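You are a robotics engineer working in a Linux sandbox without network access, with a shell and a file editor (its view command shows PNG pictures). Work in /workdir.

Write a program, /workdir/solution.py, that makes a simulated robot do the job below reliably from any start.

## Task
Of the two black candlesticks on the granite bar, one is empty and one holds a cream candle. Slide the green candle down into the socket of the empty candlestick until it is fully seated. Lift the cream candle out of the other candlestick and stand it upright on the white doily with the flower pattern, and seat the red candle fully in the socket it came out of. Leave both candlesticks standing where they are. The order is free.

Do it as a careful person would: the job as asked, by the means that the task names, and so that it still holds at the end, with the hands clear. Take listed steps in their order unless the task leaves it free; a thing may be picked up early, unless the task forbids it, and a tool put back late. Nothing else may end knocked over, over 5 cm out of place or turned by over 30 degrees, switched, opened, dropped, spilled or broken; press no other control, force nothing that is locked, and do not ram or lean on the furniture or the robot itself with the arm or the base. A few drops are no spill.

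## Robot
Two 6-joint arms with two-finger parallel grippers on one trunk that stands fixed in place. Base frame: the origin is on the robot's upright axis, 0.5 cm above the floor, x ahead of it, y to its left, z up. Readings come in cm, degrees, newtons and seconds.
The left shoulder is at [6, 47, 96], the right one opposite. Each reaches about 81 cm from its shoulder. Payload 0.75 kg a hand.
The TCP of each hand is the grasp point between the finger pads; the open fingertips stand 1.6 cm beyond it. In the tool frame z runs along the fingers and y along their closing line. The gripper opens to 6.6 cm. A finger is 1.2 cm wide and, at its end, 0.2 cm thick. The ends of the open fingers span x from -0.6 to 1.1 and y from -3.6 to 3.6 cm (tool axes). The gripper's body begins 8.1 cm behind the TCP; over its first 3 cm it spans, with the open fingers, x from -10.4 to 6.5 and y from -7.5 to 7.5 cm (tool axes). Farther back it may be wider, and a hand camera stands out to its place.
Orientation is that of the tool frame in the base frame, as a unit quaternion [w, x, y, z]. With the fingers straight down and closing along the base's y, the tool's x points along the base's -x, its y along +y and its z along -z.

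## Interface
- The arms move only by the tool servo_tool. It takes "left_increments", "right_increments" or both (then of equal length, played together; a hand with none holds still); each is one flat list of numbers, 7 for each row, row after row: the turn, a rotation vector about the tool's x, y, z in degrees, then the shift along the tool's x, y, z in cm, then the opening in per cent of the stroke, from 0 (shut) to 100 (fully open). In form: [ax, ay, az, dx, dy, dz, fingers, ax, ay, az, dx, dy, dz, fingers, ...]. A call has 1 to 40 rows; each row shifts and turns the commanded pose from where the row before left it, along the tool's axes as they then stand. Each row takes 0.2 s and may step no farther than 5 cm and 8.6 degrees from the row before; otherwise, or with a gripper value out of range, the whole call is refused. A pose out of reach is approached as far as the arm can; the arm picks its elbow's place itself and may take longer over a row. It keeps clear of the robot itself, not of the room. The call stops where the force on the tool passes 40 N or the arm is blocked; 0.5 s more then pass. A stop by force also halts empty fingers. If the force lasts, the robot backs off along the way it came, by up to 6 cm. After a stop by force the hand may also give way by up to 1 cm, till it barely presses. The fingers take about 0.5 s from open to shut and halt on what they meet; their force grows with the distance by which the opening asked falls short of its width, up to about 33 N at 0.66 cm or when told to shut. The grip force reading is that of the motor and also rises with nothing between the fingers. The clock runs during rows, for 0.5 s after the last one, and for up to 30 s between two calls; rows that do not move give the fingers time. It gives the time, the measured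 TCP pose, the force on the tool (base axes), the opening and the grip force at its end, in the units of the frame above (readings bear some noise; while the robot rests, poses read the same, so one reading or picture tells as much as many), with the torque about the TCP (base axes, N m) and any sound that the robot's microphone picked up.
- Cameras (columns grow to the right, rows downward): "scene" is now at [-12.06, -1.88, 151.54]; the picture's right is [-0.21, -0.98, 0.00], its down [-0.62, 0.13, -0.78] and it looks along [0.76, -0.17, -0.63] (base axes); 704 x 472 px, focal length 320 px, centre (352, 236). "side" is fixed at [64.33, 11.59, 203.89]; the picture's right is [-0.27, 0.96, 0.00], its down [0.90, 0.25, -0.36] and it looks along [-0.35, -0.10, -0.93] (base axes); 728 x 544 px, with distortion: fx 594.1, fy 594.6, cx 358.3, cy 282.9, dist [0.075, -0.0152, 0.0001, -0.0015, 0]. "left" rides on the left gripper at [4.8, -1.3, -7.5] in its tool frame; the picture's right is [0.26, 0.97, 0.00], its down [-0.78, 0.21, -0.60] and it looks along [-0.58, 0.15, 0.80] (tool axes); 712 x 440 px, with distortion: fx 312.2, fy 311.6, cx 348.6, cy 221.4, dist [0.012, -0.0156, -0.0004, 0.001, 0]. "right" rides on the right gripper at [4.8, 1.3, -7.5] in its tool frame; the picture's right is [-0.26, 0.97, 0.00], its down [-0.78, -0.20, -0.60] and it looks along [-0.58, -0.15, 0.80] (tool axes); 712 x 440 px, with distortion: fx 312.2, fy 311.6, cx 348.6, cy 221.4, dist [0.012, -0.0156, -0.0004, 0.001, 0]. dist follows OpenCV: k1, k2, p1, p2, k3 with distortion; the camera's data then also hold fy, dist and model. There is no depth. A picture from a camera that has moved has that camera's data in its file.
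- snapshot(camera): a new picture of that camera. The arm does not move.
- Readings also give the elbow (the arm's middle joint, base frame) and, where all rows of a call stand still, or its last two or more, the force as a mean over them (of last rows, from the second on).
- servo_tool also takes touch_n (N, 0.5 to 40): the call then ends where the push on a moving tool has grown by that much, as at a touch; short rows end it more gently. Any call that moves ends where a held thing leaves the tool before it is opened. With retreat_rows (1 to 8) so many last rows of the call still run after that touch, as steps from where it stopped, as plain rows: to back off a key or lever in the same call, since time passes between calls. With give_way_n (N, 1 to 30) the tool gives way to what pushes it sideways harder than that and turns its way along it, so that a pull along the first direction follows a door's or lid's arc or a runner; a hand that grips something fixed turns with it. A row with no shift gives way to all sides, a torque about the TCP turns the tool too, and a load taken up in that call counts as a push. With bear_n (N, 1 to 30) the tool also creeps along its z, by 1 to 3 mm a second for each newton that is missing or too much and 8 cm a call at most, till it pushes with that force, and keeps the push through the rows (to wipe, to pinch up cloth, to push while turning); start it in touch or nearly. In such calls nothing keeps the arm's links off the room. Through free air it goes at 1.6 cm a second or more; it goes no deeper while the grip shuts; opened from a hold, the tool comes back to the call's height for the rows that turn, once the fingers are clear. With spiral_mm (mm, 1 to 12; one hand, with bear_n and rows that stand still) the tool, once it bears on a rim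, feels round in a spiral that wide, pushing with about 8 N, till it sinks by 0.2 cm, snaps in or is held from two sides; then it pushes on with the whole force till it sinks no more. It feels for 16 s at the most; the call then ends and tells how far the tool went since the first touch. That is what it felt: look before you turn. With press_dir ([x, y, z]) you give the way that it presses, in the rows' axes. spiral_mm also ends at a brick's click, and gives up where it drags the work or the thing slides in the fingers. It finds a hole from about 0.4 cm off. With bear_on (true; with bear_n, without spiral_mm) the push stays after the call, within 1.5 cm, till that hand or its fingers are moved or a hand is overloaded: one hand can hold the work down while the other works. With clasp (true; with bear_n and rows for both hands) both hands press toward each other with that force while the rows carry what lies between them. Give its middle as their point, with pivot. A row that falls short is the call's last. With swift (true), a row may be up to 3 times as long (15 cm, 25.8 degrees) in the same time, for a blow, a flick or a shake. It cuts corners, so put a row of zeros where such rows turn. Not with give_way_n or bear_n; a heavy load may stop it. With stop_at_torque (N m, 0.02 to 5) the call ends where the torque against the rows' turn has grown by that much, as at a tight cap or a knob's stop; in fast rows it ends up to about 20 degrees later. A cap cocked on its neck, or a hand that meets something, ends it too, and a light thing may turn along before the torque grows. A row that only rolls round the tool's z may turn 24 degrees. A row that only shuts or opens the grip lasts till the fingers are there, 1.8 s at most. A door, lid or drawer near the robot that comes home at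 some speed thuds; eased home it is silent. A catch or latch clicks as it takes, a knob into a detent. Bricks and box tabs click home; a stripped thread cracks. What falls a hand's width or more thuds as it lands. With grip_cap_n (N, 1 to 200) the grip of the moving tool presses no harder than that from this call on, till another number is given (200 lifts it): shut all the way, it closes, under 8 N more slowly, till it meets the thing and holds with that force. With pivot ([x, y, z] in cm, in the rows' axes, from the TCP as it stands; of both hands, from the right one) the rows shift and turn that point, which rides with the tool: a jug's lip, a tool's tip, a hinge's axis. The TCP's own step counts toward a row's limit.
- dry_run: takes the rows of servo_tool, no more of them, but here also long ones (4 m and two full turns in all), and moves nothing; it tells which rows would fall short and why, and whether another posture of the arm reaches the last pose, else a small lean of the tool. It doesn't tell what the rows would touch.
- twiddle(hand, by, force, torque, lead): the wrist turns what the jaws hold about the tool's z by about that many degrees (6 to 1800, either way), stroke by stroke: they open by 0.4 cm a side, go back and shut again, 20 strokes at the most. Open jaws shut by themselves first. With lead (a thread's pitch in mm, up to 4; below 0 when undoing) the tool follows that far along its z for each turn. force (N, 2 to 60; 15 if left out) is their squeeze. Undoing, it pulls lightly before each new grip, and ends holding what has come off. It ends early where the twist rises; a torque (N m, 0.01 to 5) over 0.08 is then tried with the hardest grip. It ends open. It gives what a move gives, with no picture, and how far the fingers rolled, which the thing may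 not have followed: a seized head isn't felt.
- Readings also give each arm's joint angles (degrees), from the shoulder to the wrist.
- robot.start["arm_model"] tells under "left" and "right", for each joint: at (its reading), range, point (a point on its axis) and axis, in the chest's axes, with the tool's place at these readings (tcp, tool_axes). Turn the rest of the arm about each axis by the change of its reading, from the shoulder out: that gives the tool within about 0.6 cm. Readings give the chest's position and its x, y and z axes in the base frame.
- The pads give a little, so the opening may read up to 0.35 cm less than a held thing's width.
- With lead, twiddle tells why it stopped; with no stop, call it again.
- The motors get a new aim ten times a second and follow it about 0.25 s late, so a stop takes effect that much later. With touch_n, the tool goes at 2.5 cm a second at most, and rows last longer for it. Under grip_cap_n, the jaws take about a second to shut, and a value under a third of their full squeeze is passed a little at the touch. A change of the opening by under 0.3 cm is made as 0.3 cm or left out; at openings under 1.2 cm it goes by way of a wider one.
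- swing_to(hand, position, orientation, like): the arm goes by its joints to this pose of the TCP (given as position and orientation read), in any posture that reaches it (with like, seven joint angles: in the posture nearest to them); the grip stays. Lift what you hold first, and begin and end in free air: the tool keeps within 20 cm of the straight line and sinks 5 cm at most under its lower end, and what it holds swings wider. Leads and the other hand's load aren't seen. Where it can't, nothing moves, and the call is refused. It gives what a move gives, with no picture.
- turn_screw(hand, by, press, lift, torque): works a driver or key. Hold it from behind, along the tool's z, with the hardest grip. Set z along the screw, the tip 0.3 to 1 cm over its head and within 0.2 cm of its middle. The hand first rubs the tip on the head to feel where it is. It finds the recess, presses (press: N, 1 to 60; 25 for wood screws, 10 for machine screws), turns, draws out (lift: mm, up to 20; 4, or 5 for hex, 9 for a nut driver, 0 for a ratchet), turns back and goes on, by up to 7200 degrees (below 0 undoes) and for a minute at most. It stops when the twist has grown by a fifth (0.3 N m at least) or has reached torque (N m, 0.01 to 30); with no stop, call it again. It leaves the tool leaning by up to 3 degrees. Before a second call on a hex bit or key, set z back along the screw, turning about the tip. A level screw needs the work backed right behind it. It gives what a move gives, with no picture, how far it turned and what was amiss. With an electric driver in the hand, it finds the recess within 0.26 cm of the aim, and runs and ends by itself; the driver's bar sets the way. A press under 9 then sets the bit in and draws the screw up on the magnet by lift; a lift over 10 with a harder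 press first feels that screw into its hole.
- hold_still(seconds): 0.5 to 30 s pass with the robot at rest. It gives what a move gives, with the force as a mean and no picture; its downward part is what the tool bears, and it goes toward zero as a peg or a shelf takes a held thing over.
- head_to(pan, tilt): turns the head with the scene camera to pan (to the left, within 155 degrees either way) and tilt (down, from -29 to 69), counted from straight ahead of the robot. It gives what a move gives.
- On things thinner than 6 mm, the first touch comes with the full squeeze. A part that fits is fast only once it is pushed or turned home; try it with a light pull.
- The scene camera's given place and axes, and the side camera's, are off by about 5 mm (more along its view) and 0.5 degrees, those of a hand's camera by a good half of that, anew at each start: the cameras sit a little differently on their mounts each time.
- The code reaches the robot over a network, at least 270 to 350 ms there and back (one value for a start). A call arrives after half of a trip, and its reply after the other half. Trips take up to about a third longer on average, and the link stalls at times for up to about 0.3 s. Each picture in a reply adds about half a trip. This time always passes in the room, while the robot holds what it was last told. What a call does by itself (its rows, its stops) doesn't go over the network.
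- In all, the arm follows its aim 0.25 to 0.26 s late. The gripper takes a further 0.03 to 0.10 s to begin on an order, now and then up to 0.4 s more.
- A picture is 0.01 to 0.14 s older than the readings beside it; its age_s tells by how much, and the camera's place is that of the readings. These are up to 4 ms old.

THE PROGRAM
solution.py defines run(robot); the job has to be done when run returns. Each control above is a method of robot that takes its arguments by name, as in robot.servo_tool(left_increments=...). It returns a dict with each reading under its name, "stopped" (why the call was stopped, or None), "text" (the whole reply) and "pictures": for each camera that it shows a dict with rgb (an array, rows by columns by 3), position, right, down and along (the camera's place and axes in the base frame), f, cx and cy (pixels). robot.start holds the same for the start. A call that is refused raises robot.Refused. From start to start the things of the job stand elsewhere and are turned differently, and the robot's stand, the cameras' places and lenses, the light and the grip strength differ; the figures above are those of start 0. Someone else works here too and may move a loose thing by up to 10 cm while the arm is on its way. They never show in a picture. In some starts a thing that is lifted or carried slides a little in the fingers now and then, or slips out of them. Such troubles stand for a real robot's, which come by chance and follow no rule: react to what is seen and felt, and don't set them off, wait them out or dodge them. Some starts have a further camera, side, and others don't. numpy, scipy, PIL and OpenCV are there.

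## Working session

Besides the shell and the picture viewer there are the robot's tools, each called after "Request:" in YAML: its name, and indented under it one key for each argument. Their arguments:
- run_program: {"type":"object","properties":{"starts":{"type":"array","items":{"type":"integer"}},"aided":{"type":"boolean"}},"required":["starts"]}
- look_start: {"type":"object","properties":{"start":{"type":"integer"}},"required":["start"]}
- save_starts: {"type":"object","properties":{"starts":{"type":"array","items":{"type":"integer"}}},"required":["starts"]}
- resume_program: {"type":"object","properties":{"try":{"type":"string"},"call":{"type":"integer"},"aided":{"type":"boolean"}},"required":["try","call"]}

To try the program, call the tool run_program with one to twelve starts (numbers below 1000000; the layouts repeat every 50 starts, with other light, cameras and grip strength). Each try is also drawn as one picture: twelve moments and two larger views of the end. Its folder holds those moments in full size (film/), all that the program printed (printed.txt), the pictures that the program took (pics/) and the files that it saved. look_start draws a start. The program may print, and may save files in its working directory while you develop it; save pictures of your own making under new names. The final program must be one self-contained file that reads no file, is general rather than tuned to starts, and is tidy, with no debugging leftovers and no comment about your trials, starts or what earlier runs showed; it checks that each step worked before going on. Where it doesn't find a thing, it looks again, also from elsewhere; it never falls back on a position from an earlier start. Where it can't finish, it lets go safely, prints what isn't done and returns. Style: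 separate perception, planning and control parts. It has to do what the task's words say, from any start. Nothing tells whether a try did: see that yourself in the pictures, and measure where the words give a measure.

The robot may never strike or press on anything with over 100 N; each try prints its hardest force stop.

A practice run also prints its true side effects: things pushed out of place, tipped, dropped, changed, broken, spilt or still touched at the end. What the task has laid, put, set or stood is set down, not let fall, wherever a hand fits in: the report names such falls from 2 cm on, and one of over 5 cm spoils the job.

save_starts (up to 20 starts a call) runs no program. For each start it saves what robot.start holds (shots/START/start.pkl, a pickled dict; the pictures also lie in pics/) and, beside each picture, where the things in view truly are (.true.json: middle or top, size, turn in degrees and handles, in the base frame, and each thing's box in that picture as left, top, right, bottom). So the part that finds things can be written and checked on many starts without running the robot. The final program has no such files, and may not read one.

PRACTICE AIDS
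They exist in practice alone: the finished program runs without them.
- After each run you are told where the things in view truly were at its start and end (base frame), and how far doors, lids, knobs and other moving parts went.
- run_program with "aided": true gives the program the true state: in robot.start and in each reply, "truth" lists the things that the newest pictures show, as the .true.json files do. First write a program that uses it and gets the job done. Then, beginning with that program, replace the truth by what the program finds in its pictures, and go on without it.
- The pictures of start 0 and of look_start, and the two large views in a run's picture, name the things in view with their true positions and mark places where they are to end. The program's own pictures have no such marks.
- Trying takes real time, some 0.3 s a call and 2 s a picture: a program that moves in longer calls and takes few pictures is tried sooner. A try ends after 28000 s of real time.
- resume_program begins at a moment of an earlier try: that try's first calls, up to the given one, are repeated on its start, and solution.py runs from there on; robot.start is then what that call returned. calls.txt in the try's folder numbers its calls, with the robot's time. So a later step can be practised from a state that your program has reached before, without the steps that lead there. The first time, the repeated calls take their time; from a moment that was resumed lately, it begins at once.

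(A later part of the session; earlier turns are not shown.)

```bash
cd /workdir && cat src/b2_world.py
```

```text
# ---------------------------------------------------------- perception: world

def spread(cm, degrees):
    """Standard deviations of a twist."""
    return np.r_[np.broadcast_to(cm, 3), np.radians(np.broadcast_to(degrees, 3))]


class Belief:
    """A tree of frames with six unknown errors each, all in one Gaussian. A hand's errors are its joints'."""

    def __init__(self, names, links):
        self.slots = {name: slice(6 * i, 6 * i + 6) for i, name in enumerate((*links, *names))}
        self.x = np.zeros(6 * len(self.slots))
        self.P = np.zeros((len(self.x), len(self.x)))
        self.links, self.joints, self.mounts = links, {}, {}

    def __contains__(self, name):
        return name in self.mounts

    def parent(self, name):
        return self.mounts[name][0] if name in self else None

    def mount(self, name, parent, pose, deviations):
        slot = self.slots[name]
        self.mounts[name] = (parent, pose)
        self.x[slot] = self.P[slot] = self.P[:, slot] = 0
        self.loosen(name, deviations)

    def loosen(self, name, deviations, axes=np.eye(3)):
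        root = np.kron(np.eye(2), axes) * deviations
        self.P[self.slots[name], self.slots[name]] += root @ root.T

    def saved(self):
        return self.x.copy(), self.P.copy(), dict(self.mounts)

    def restore(self, saved):
        self.x, self.P, self.mounts = saved[0].copy(), saved[1].copy(), dict(saved[2])

    def pose(self, name, x=None):
        """A frame's pose in the base frame."""
        error = (self.x if x is None else x)[self.slots[name]]
        if name in self.links:
            return self.links[name].pose(self.joints[name] + error)
        parent, mount = self.mounts[name]
        local = mount @ Pose(error[:3], rotation(error[3:]))
        return self.pose(parent, x) @ local if parent else local

    def relative(self, frame, name, x=None):
        return self.pose(frame, x).inverse() @ self.pose(name, x)

    def sensitivity(self, frame, name, pivot):
        """How the twist of name within frame depends on the errors."""
        G = np.zeros((6, len(self.x)))
        now = self.relative(frame, name)
        for node in (frame, name):
            while node:
                for i in range(len(self.x))[self.slots[node]]:
                    nudged = self.x + 1e-5 * (np.arange(len(self.x)) == i)
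                    G[:, i] = now.twist_to(self.relative(frame, name, nudged), pivot) / 1e-5
                node = self.parent(node)
        return G


@dataclass
class Shot:
    """A view, the frame of its camera, and the mask of what the robot doesn't hide in it."""
    eye: str
    view: View
    free: np.ndarray


class World(Belief):
    """Where the things, the hands and the cameras are, as the pictures tell."""
    SEEN, GONE = 0.32, 0.05
    FINGER = np.array([(1.3, -0.1, 1.9), (-0.8, -0.1, 1.9), (1.3, 0.6, 1.9), (2.6, -0.1, -4.3), (3.2, -0.1, -5.6),
                       (-2.2, -0.1, -6.5), (2.6, 2.2, -4.3), (3.2, 2.2, -5.6), (-2.2, 2.2, -6.5), (2, 0, -7.5)])

    def __init__(self, links):
        eyes = [camera + " camera" for camera in ("scene", "side", *SIDES)]
        super().__init__(("bar", "bar end", "doily", *eyes, *STICKS, *CANDLES), links)
        self.openings, self.whites, self.fallen = {}, {}, set()
        self.mount("bar", None, Pose.upright(0, 0, 87), spread((0, 0, 2.5), 0))
        for side in links:
            self.loosen(side, np.radians([1.4, 1.0, 1.2, 3.0, 2.5, 3.0]))

    def things(self):
        return [name for name in (*STICKS, *CANDLES) if name in self]

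    def missing(self, names=(*STICKS, *CANDLES, "doily")):
        return [name for name in names if name not in self]

    def load(self, holder):
        """The candle in a hand or a candlestick, or None."""
        return next((name for name in CANDLES if self.parent(name) == holder), None)

    def note_arm(self, side, joints, opening):
        travel = min(np.abs(joints - self.joints.get(side, joints)).max(), 1.0)
        self.loosen(side, np.radians([0.1, 0.15, 0.15, 0.3, 0.3, 0.3]) * np.sqrt(travel))
        self.joints[side], self.openings[side] = joints, opening

    def rest(self, name, support, place, cm, axis=UP):
        """Notes that a thing rests on the bar or in a candlestick, within cm of a place."""
        place = (place - self.pose(support).p) * [1, 1, 0] + (support in STICKS) * SEAT_H * UP
        self.mount(name, support, at_rest(place, axis), spread(0.05, 0.1))
        self.unsettle(name, cm)

    def unsettle(self, name, cm):
        """Allows for a thing having been nudged in the ways that its support leaves free."""
        if self.parent(name) in SIDES:
            self.loosen(name, cm * spread((0.6, 0.1, 0.6), (1, 6, 1)), self.relative(name, self.parent(name)).R)
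        elif self.parent(name) in STICKS:
            self.loosen(name, cm * spread(0.6, 8))
        elif abs(self.pose(name).R[2, 2]) < 0.5:
            self.loosen(name, spread((0, cm, cm), (10 * cm, 0, 0)))
        else:
            self.loosen(name, spread((cm, cm, 0), 0))

    def hold(self, name, side):
        self.mount(name, side, self.relative(side, name), spread(0.3, 3))
        self.fallen.discard(name)

    def lose(self, name):
        """Notes that a thing's place is unknown. A lost candle may rest any way up."""
        if self.load(name):
            self.lose(self.load(name))
        del self.mounts[name]
        if name in CANDLES:
            self.fallen.add(name)

    def shot(self, camera, picture):
        view, eye = View(picture), camera + " camera"
        if camera in SIDES:
            if eye not in self:
                mount = self.links[camera].pose(self.joints[camera]).inverse() @ view.stated
                self.mount(eye, camera, mount, spread((0.15, 0.15, 0.25), 0.25))
        elif eye not in self or not np.allclose(self.mounts[eye][1].R, view.stated.R, atol=2e-3):
            self.mount(eye, None, view.stated, spread((0.3, 0.3, 0.5), 0.35))
        hidden = np.zeros(view.valid.shape, np.uint8)
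        to_eye = self.pose(eye).inverse()
        ball = unit(np.random.default_rng(0).standard_normal((60, 3)))
        for side, link in self.links.items():
            tool = self.pose(side)
            if side == camera:
                finger = self.FINGER + [0, self.openings[side] / 2, 0]
                solids = tool.apply(np.array([finger, finger * [1, -1, 1]]))
            else:
                solids = link.bulk(tool.p, tool.R)[:, None] + (link.radii[:, None, None] + 1.2) * ball
            view.paint(hidden, to_eye.apply(solids), 1)
        shot = Shot(eye, view, view.valid & (hidden == 0))
        if "doily" in self:
            view.true_white = self.doily_white(shot)
        return shot

    def doily_white(self, shot):
        """The tone of the doily's white border, as a shot's camera has shown it so far; None if it hasn't."""
        grid = np.mgrid[-20:21, -15:16, 0:1].reshape(3, -1).T
        border = grid[abs((DOILY_HALF - abs(grid[:, :2])).min(-1) - 3) < 1.5]
        at = shot.view.index(shot.view.project(self.relative(shot.eye, "doily").apply(border)))
        tones = shot.view.tone[at][(self.depth_map(shot, None)[at] > 999) & (shot.view.light[at].min(-1) > 0.6)]
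        samples = self.whites.setdefault(shot.eye, [])
        samples += list(unit(tones[tones.max(-1) ** 2 < 250]))
        return np.median(samples, axis=0) if len(samples) > 100 else None

    def depth(self, shot, name, place):
        """The order in which things hide each other: by level distance, a raised candle before its candlestick."""
        raised = name in CANDLES and place[2] > self.pose("bar").p[2] + SEAT_H - 1
        return np.linalg.norm((place - self.pose(shot.eye).p)[:2]) - 2.0 * raised

    def depth_map(self, shot, without):
        layers = []
        for name in self.things():
            if name != without:
                body, depth = Body(name, self.relative(shot.eye, name)), self.depth(shot, name, self.pose(name).p)
                layers.append((depth, body.solids()))
                if name in STICKS:
                    layers.append((depth - RING_R, body.solids(np.pi / 2)[-1:]))
        depths = np.full(shot.free.shape, 1e3, np.float32)
        for depth, solids in sorted(layers, key=lambda layer: -layer[0]):
            shot.view.paint(depths, solids, depth)
        return cv2.erode(np.where(shot.free, depths, np.float32(-1e3)), np.ones((5, 5)))

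    def match(self, shot, name):
        """Fits a thing near where it is believed to be and learns from it.

        Gives the quality, or None if too little of it shows. The less sure its place, the more has to show.
        """
        view = shot.view
        clear = self.depth_map(shot, name) > self.depth(shot, name, self.pose(name).p)
        body = Body(name, self.relative(shot.eye, name))
        points = view.outline(body, clear)[0]
        if len(points) < 12:
            return None
        pivot = points.mean(0)
        G = self.sensitivity(shot.eye, name, pivot)
        noise = np.diag(spread(0.015 + 0.0004 * np.linalg.norm(pivot), 0.2) ** 2)
        noise[:3, :3] += 0.005 ** 2 * np.outer(pivot, pivot)
        prior = G @ self.P @ G.T + noise
        visible_cm = len(points) * view.SPACING * np.median(points[:, 2]) / view.focal[0]
        if visible_cm < min(1.0 + 5 * np.sqrt(prior[:3, :3].max()), 7.0):
            return None
        stiffness = np.linalg.inv(prior)
        gain = self.P @ G.T @ stiffness

        def body_at(twist):
            pose = self.relative(shot.eye, name, self.x + gain @ twist)
            return Body(name, pose.twisted(noise @ stiffness @ twist, pivot))

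        fit = view.fit(body_at, clear, pivot, prior)
        if fit.quality >= self.SEEN:
            self.x = self.x + gain @ fit.twist
            self.P = self.P - gain @ (prior - fit.covariance) @ gain.T
            self.P = (self.P + self.P.T) / 2
        return fit.quality

    def has_room(self, name, places):
        """Whether a thing can be at places: apart from the others, and on the bar up to the doily's far end."""
        others = [other for other in self.things() if other != name]
        room = [np.linalg.norm(places - self.pose(other).p, axis=-1) > 4.5 for other in others]
        if "doily" in self:
            room += [self.inset(places) > -3, self.pose("doily").inverse().apply(places)[..., 0] < DOILY_HALF[0]]
        return np.all(room, axis=0)

    def choose(self, shots, name, guesses):
        """Tries each guess, a function that mounts the thing, and keeps the one that the shots bear out best."""
        before = self.saved()
        best = (0.0, before)
        for guess in guesses:
            self.restore(before)
            guess()
            qualities = [self.match(shot, name) for shot in shots]
            support = sum(max(quality - self.SEEN, -0.03) for quality in qualities if quality is not None)
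            if support > best[0] and self.has_room(name, self.pose(name).p):
                best = (support, self.saved())
        self.restore(best[1])
        return best[0] > 0

    def prominence(self, shots, name):
        return sum(len(shot.view.outline(Body(name, self.relative(shot.eye, name)), shot.free)[0]) for shot in shots)

    def track(self, shots, need=()):
        """Follows the known things into new shots, and names those that were seen."""
        seen = []
        for name in sorted(self.things(), key=lambda name: -self.prominence(shots, name)):
            if self.parent(name) in SIDES:
                self.loosen(name, spread(0.1, 1.5))
            qualities = [quality for quality in (self.match(shot, name) for shot in shots) if quality is not None]
            gone = self.parent(name) == "bar" and max(qualities, default=1) < self.GONE
            sought = gone or name in need or self.parent(name) in SIDES
            if max(qualities, default=0) >= self.SEEN or (sought and self.find_again(shots, name)):
                seen.append(name)
                self.settle_wick(shots, name)
        return seen

    def find_again(self, shots, name):
        nudges = (1.5, 3.0) if self.parent(name) in SIDES else (1.5,)
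        if self.choose(shots, name, [partial(self.unsettle, name, cm) for cm in nudges]):
            return True
        return self.parent(name) == "bar" and self.find(shots, name)

    def candidates(self, shot, name, axes):
        """The places on the bar, each with one of the axes, where a thing looks likeliest to rest."""
        to_eye, depths = self.pose(shot.eye).inverse(), self.depth_map(shot, name)
        tile = np.mgrid[-5:5:0.5, -5:5:0.5, 0:1].reshape(3, -1).T
        twists = np.column_stack([tile @ to_eye.R.T, 0 * tile])
        places, merits = [], []
        middles = np.mgrid[20:91:10, -45:46:10, 0:1].reshape(3, -1).T + self.pose("bar").p
        for middle in middles[self.inset(middles) > -6] if "bar end" in self else middles:
            clear = depths > self.depth(shot, name, middle)
            bodies = [Body(name, to_eye @ at_rest(middle, axis)) for axis in axes]
            places.append(middle + tile)
            merits.append([shot.view.likeness(body, clear, twists, body.foot) for body in bodies])
        places, merits = np.concatenate(places), np.concatenate(merits, 1)
        merits *= self.has_room(name, places)
        found = []
        while len(found) < 2 + len(axes) and merits.max() > 0.12:
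            k, i = np.unravel_index(merits.argmax(), merits.shape)
            found.append((places[i], axes[k]))
            merits[k, np.linalg.norm(places - places[i], axis=1) < 3] = 0
        return found

    def find(self, shots, name):
        """Searches the whole bar for a thing. Cream stands out only from above, and against a true white."""
        if name == "cream":
            shots = [shot for shot in shots
                     if shot.view.true_white is not None and self.relative("bar", shot.eye).p[2] > RIM_H]
        axes = [UP, *level_directions(30, 180)] if name in self.fallen else [UP]
        guesses = [partial(self.rest, name, "bar", place, 1.5, axis)
                   for shot in shots for place, axis in self.candidates(shot, name, axes)]
        return self.choose(shots, name, guesses)

    def settle_wick(self, shots, name):
        """Tells a fallen candle's ends apart by the wick, a dark spot in the middle of its top."""
        disc = np.mgrid[-1.4:1.5:0.1, -1.4:1.5:0.1, 0:1].reshape(3, -1).T
        for shot in shots if name in self.fallen and self.parent(name) == "bar" else ():
            pose = self.relative(shot.eye, name)
            top_shows = pose.apply(MIDDLE) @ pose.R[:, 2] < 0
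            end = pose @ Pose.upright(0, 0, CANDLE_H * top_shows)
            at = shot.view.index(shot.view.project(end.apply(disc)))
            clear = self.depth_map(shot, name)[at] > self.depth(shot, name, self.pose(name).p)
            facing = unit(end.p) @ end.R[:, 2] * (-1 if top_shows else 1)
            if clear.all() and facing > 0.35 and facing * shot.view.focal[0] / np.linalg.norm(end.p) > 3:
                light = shot.view.tone[at].max(-1) ** 2
                has_wick = light[np.linalg.norm(disc, axis=1) < 0.9].min() < 0.85 * np.median(light)
                if has_wick != top_shows:
                    self.rest(name, "bar", self.pose(name).apply(MIDDLE), 0.5, -self.pose(name).R[:, 2])

    def tint_share(self, shots, name):
        """How far the pictures show a candle's colour where it is believed to be; 1 if it is hidden."""
        shares = [1.0]
        for shot in shots:
            body = Body(name, self.relative(shot.eye, name))
            area = shot.view.paint(np.zeros(shot.free.shape, np.uint8), body.solids(), 1) > 0
            area &= self.depth_map(shot, name) > self.depth(shot, name, self.pose(name).p)
            shares += list(shot.view.tints[name][area])
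        return np.mean(shares)

    def socket_tint(self, shots, stick, colour):
        """The share of a socket's mouth that shows a colour, seen from above; 0 if it is hidden."""
        mouth = np.mgrid[-1.5:1.6, -1.5:1.6, 0:1].reshape(3, -1).T + (RIM_H + 0.3) * UP
        tints = []
        for shot in shots:
            if unit(self.relative(stick, shot.eye).p - RIM_H * UP)[2] > 0.25:
                at = shot.view.index(shot.view.project(self.relative(shot.eye, stick).apply(mouth)))
                clear = self.depth_map(shot, stick)[at] > self.depth(shot, stick, self.pose(stick).p) - RING_R
                tints += list(shot.view.tints[colour][at][clear])
        return np.mean(tints) if len(tints) >= 6 else 0.0

    def find_in_socket(self, shots, name):
        for stick in STICKS:
            if stick in self and name not in self and self.socket_tint(shots, stick, name) > 0.8:
                self.rest(name, stick, self.pose(stick).p, 0.35)

    def find_bar_and_doily(self, shots):
        """Finds the doily as a white border on dark stone, and the bar's end as a dark half disc before it."""
        grid = np.moveaxis(np.mgrid[0:120, -70:70, 0:1][..., 0], 0, -1) + self.pose("bar").p
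        light, weight = np.zeros((2, *grid.shape[:2]), np.float32)
        for shot in shots:
            at = shot.view.index(shot.view.project(self.pose(shot.eye).inverse().apply(grid)))
            clear = self.depth_map(shot, None)[at] > 999
            light += clear * ramp(shot.view.light[at].min(-1), 0.3, 0.95)
            weight += clear

        def best_contrast(pale, dark, allowed=True):
            pale, dark = (cv2.filter2D(light, -1, band) / (cv2.filter2D(weight, -1, band) + 20)
                          for band in (np.float32(pale), np.float32(dark)))
            contrast = (pale - dark) * allowed
            return contrast.max(), grid.reshape(-1, 3)[contrast.argmax()] * [1, 1, 0]

        offsets = np.moveaxis(np.mgrid[-27:28, -27:28, 0:1][..., 0], 0, -1)
        fits = []
        for R in rotation(np.radians(np.arange(0, 180, 2))[:, None] * UP):
            inset = (DOILY_HALF - abs(offsets @ R)[..., :2]).min(-1)
            fits.append((*best_contrast(abs(inset - 2.5) < 2.5, abs(inset + 1.5) < 1.5), R))
        contrast, place, R = max(fits, key=lambda fit: fit[0])
        if contrast > 0.5:
            doily = Pose(place, R if place @ R[:, 0] > 0 else R * [-1, -1, 1])
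            inset = np.where(offsets @ doily.R[:, 0] < 5, BAR_END_R - np.linalg.norm(offsets, axis=-1), np.inf)
            along, across, _ = np.moveaxis(doily.inverse().apply(grid), -1, 0)
            before = abs(along + DOILY_HALF[0] + BAR_END_R / 3) < BAR_END_R / 3
            in_line = abs(across) < BAR_HALF_WIDTH - DOILY_HALF[1]
            _, place = best_contrast(abs(inset + 1.5) < 1.5, abs(inset - 1.5) < 1.5, before & in_line)
            self.mount("doily", "bar", doily, spread(0, 0))
            self.mount("bar end", "bar", Pose(place, doily.R), spread(0, 0))

    def inset(self, points):
        """How far points lie inside of the bar's edge."""
        x, y, _ = np.moveaxis(self.pose("bar end").inverse().apply(points), -1, 0)
        return np.maximum(BAR_END_R - np.hypot(x, y), BAR_HALF_WIDTH - np.hypot(np.minimum(x, 0), y))

    def survey(self, shots):
        """Looks for all that is missing."""
        for name in ("green", *STICKS, "red", "cream"):
            for colour in CANDLES:
                self.find_in_socket(shots, colour)
            if name not in self and (name != "cream" or name in self.fallen) and self.find(shots, name):
                self.settle_wick(shots, name)
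        if "doily" not in self:
            self.find_bar_and_doily(shots)
```

```bash
cd /workdir && cat src/c_plan.py
```

```text
# ------------------------------------------------------------------- planning

STAND_OFF, LIFT = 9.0, 4.0
EASY, TOO_RISKY = 1.5, 12.0
# Below this pitch of the fingers, a socket right under the held candle is out of the hand camera's picture.
SHALLOW = np.radians(32)
# The tool's axes in a candle's frame: across its side at any pitch, or on its two ends; and the turns about its axis.
GRIPS = np.concatenate([tool_axes(0.0, np.radians(np.arange(-178, 180, 4))),
                        tool_axes(0.0, 0.0) @ rotation(np.outer([-0.5, 0.5], np.pi * UP))])
SPINS = rotation(np.outer(np.radians(np.arange(0, 360, 6)), UP))


def barrier(value, least, ample):
    """No cost from ample on, 1 at least, and steeply more below that."""
    short = np.maximum(ample - value, 0) / (ample - least)
    return short ** 2 + 30 * np.maximum(short - 1, 0)


def strain(link, p, R):
    """A cost that grows near full stretch, the joints' ends and singular postures."""
    joints, wrist, _ = link.solve(p, R)
    q, reach = np.degrees(joints), wrist - link.shoulder
    margins = [(link.upper + link.fore - np.linalg.norm(reach, axis=-1), 1.0, 4.0),
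               (np.linalg.norm(reach[..., :2], axis=-1), 7, 15), (81 - q[..., 1], 3, 10), (166 - q[..., 2], 8, 20),
               (175 - abs(q[..., 3]), 30, 80), (q[..., 4], 10, 26), (122 - q[..., 4], 4, 10),
               (175 - abs(q[..., 5]), 12, 45)]
    return sum(barrier(*margin) for margin in margins)


class Room:
    """What an arm has to keep clear of."""
    STICK_GAPS = 0.1 * cv2.distanceTransform(
        cv2.fillPoly(np.ones((400, 200), np.uint8), [np.int32(np.round(10 * STICK_SHAPE))], 0), cv2.DIST_L2, 5)

    def __init__(self, world, side, without):
        self.bar = world.pose("bar").p[2]
        self.doily = world.pose("doily") if "doily" in world else None
        poses = {name: world.pose(name) for name in world.things() if name not in without}
        self.sticks = [poses[name].p for name in STICKS if name in poses]
        self.balls = [(poses[name].apply(MIDDLE), 3.3) for name in CANDLES if name in poses]
        self.balls.append((world.pose(SIDES[1 - SIDES.index(side)]).apply(-10 * UP), 11.0))

    def gap(self, centres, radii):
        """The least distance between a set of spheres and the things."""
        gaps = [np.linalg.norm(centres - centre, axis=-1) - radius for centre, radius in self.balls]
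        for foot in self.sticks:
            x, y, z = np.moveaxis(10 * (centres - foot), -1, 0)
            gaps.append(self.STICK_GAPS[z.clip(0, 399).astype(int), np.hypot(x, y).clip(0, 199).astype(int)])
        return (np.min(gaps, axis=0) - radii).min(-1)

    def cost(self, centres, radii, ample, over_bar):
        """Cost of nearness to the things, to the bar, and to the bottles and the fridge beyond the doily."""
        total = 2 * barrier(self.gap(centres, radii), 1.2, ample)
        total += barrier((centres[..., 2] - radii).min(-1) - self.bar, *over_bar)
        if self.doily:
            beyond = (centres - self.doily.p) @ self.doily.R[:, 0] + radii
            total += barrier(DOILY_HALF[0] + 2.0 - beyond.max(-1), 1.0, 7.0)
        return total


@dataclass
class Station:
    """A pose at which a candle is taken or put, with the least cost and the tool's axes for each hand and grip."""
    support: str
    pose: Pose
    costs: np.ndarray
    axes: np.ndarray


@dataclass
class Transfer:
    """How one hand brings a candle from a source pose to a goal on a support: the tool's axes at both."""
    cost: float
    side: str
    source: Pose
    take: np.ndarray
    support: str
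    goal: Pose
    put: np.ndarray


def is_seated(world, colour, stick):
    pose = world.relative(stick, colour)
    return pose.p[2] < SEAT_H + 0.5 and pose.R[2, 2] > np.cos(np.radians(10))


def stands_on_doily(world, colour):
    pose = world.relative("doily", colour)
    return pose.R[2, 2] > 0.99 and (abs(pose.p[:2]) < DOILY_HALF - CANDLE_R - 1.5).all()


def grip_point(pose, R):
    """Where a tool with axes R grips a candle: toward the nearer end, or on both ends above the wick."""
    along = pose.R[:, 2] @ R
    return pose.apply(MIDDLE) - 1.2 * np.clip(3 * along[..., 2:], -1, 1) * pose.R[:, 2] + 1.6 * along[..., 1:2] ** 2 * UP


def station(world, colour, support, pose, slant, extra=0.0):
    """Weighs all ways to handle a candle at a pose. Fingers that slant down by about that angle are preferred."""
    every = pose.R @ SPINS @ GRIPS[:, None]
    usable = (every[..., 2, 2] < -0.2) & (abs(every[..., 2, 1]) < 0.01)
    if support in STICKS:
        usable &= abs(np.degrees(bearing(every)[1]) - 48) < 28
    R = every[usable]
    (heading, pitch), back = bearing(R), -R[..., 2]
    p = grip_point(pose, R) + np.array([0 * back, 0.5 * STAND_OFF * back, STAND_OFF * back, 0 * back + LIFT * UP])
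    liking = extra + 0.75 * (np.minimum(pitch, np.pi - pitch) - slant) ** 2 + 0.2 * (pitch > np.pi / 2)
    costs = np.full((len(SIDES), *usable.shape), np.inf)
    for k, side in enumerate(SIDES):
        link, room = world.links[side], Room(world, side, (colour, support))
        x, y, _ = pose.p - link.shoulder
        cost = liking + 0.3 * (1 - np.cos(heading - np.arctan2(y, x))) + strain(link, p, R).max(0)
        fit = cost < TOO_RISKY
        cost[fit] += room.cost(link.bulk(p[:, fit], R[fit]), link.radii, 5.0, (0.6, 1.8)).max(0)
        costs[k, usable] = cost
    return Station(support, pose, costs.min(-1), every[np.arange(len(GRIPS)), costs.argmin(-1)])


def source_station(world, colour, slant):
    """The station where a candle is now; in a hand, only that hand and grip are left."""
    holder, pose = world.parent(colour), world.pose(colour)
    if holder not in SIDES:
        return station(world, colour, holder, Pose(pose.p, at_rest(pose.p, pose.R[:, 2]).R), slant)
    costs = np.full((len(SIDES), len(GRIPS)), np.inf)
    costs[SIDES.index(holder), np.argmax(GRIPS[:, 2] @ world.relative(holder, colour).R[:, 2])] = 0
    return Station(holder, pose, costs, np.broadcast_to(world.pose(holder).R, (*costs.shape, 3, 3)))


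def goals_on(world, target, colour):
    """Places with their extra costs: a candlestick's seat, the doily's inner part, or free room on the bar."""
    if target in STICKS:
        return [(world.pose(target).apply(SEAT_H * UP), 0.0)]
    if target == "doily":
        return [(world.pose("doily").apply(np.array([x, y, 0.1])), 0.01 * (x * x + y * y))
                for x in (-8, -4, 0, 4) for y in (-6, -3, 0, 3, 6)]
    places = np.mgrid[18:80:6, -42:43:6, 0:1].reshape(3, -1).T + world.pose("bar").p
    gaps = Room(world, SIDES[0], (colour,)).gap((places + MIDDLE)[:, None], CANDLE_R)
    return [(place, 0.3 * ramp(inset, 16, 7))
            for place, inset, gap in zip(places, world.inset(places), gaps) if inset > 7 and gap > 4]


def plan_transfer(world, colour, target, slant):
    """The first of up to three transfers that bring a candle to its target, by way of the bar if that is easier."""
    source = source_station(world, colour, slant)
    ends = [station(world, colour, target if target in STICKS else "bar", at_rest(place, UP), slant, extra)
            for place, extra in goals_on(world, target, colour)]
    direct = onward = np.array([end.costs for end in ends])
    if (source.costs + direct).min() > EASY:
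        axes = [UP] if source.pose.R[2, 2] > 0.7 else [UP, *level_directions(45)]
        ends += [station(world, colour, "bar", at_rest(place, axis), slant, extra + 0.6 - 0.3 * axis[2])
                 for place, extra in goals_on(world, "bar", colour) for axis in axes]
        relays = np.array([end.costs for end in ends[len(direct):]])
        for _ in range(2):
            onward = np.concatenate([direct, relays + (relays + onward.min(0)).min((1, 2), keepdims=True)])
    totals = source.costs + onward
    k, hand, grip = np.unravel_index(totals.argmin(), totals.shape)
    return Transfer(totals.min(), SIDES[hand], source.pose, source.axes[hand, grip],
                    ends[k].support, ends[k].pose, ends[k].axes[hand, grip])


def carrying_pose(world, colour, plan, foot):
    """The tool pose that brings a candle, as it now sits in the fingers, to a place. At full stretch it may lean."""
    held = world.relative(plan.side, colour)
    leans = np.radians([0, 2, 4, 6])
    R = rotation(turn_between(plan.put @ held.R[:, 2], plan.goal.R[:, 2])) @ plan.put
    R = R @ rotation(np.outer(leans, [0, -1, 0]))
    p = foot - R @ held.p
    best = (strain(world.links[plan.side], p, R) + 10 * leans).argmin()
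    return Pose(p[best], R[best])


def vantages(link):
    """Tool poses high over the bar's edge, from where the hand's camera overlooks it."""
    return [Pose(np.array([x, -link.inward * y, 126.0]), tool_axes(*np.radians([link.inward * heading, pitch])))
            for x, y, heading, pitch in ((27, 38, 50, 70), (26, 20, 35, 76), (40, 22, 70, 76))]


class Router:
    """Finds clear ways for one hand and its load. A waypoint is x, y, z, heading and pitch."""

    def __init__(self, world, side):
        colour = world.load(side)
        self.world, self.link, self.room = world, world.links[side], Room(world, side, (colour,))
        self.load = world.relative(side, colour).apply(MIDDLE) if colour else None
        self.upright = colour and world.pose(colour).R[2, 2] > 0.9

    def waypoint(self, pose):
        heading, pitch = bearing(pose.R)
        return np.r_[pose.p, np.unwrap([self.link.joints(pose)[0], heading])[1], pitch]

    def hazard(self, way):
        p, R = way[..., :3], tool_axes(way[..., 3], way[..., 4])
        centres, radii = self.link.bulk(p, R), self.link.radii
        if self.load is not None:
            centres, radii = np.concatenate([centres, (p + R @ self.load)[..., None, :]], -2), np.r_[radii, 3.3]
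        return strain(self.link, p, R) + self.room.cost(centres, radii, 7.0, (1.0, 3.0))

    def safest(self, poses):
        return min(poses, key=lambda pose: self.hazard(self.waypoint(pose)))

    def clear_of(self, pose):
        """The end of the straight way out from among the things: up with a load, else backward."""
        cm = np.arange(10.0)
        way = self.waypoint(pose) + cm[:, None] * np.r_[-pose.R[:, 2] if self.load is None else UP, 0, 0]
        return way[(self.hazard(way) + 0.15 * cm).argmin()]

    def appraise(self, knots):
        """The costs and the greatest hazards of the ways through sets of knots."""
        legs = np.diff(knots, axis=1)
        ways = (knots[:, :-1, None] + np.linspace(0, 1, 8)[1:, None] * legs[:, :, None]).reshape(len(knots), -1, 5)
        lengths, hazards = np.linalg.norm(legs * [1, 1, 1, 20, 20], axis=-1), self.hazard(ways)
        costs = hazards.max(1) + 2 * hazards.mean(1) + 0.01 * lengths.sum(1) + 0.0004 * (lengths ** 2).sum(1)
        if self.load is not None:
            costs += 3 * (ramp(self.world.inset(ways[..., :3]), 16, -4) ** 2).mean(1)
        return costs, hazards.max(1)

    def route(self, start, end):
        """A way between two tool poses as (risk, poses), by a cross-entropy search over three via points."""
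        line = np.linspace(self.clear_of(start), self.clear_of(end), 5)
        inner = np.array([0, 1, 1, 1, 0])[:, None]
        home = inner * np.r_[unit((self.link.shoulder - line[2, :3]) * [1, 1, 0]), 0, 0]
        rise = inner * (self.room.bar + 40 - line) * [0, 0, 1, 0, 0]
        random = np.random.default_rng(0)
        best = (np.inf, None, None)
        for mean in (line, line + 12 * home, line + rise + 5 * home):
            width = inner * [6, 6, 6, 0.25, 0.0 if self.upright else 0.2]
            for _ in range(10):
                knots = mean + width * random.standard_normal((60, 5, 5))
                knots[0] = mean
                costs, risks = self.appraise(knots)
                elite = costs.argsort()[:8]
                if costs[elite[0]] < best[0]:
                    best = (costs[elite[0]], risks[elite[0]], knots[elite[0]])
                mean, width = knots[elite].mean(0), (width + knots[elite].std(0)) / 2
        vias = [Pose(knot[:3], tool_axes(*knot[3:])) for knot in best[2][1:-1]]
        return best[1], [Pose(line[0, :3], start.R), *vias, Pose(line[-1, :3], end.R), end]


def socket_viewpoints(seat, R):
    """Tool poses beside a socket, from where the held candle doesn't hide it."""
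    return [Pose(seat - R @ [-1.5, aside, 12.5], R) for aside in (-9.2, 9.2)]
```

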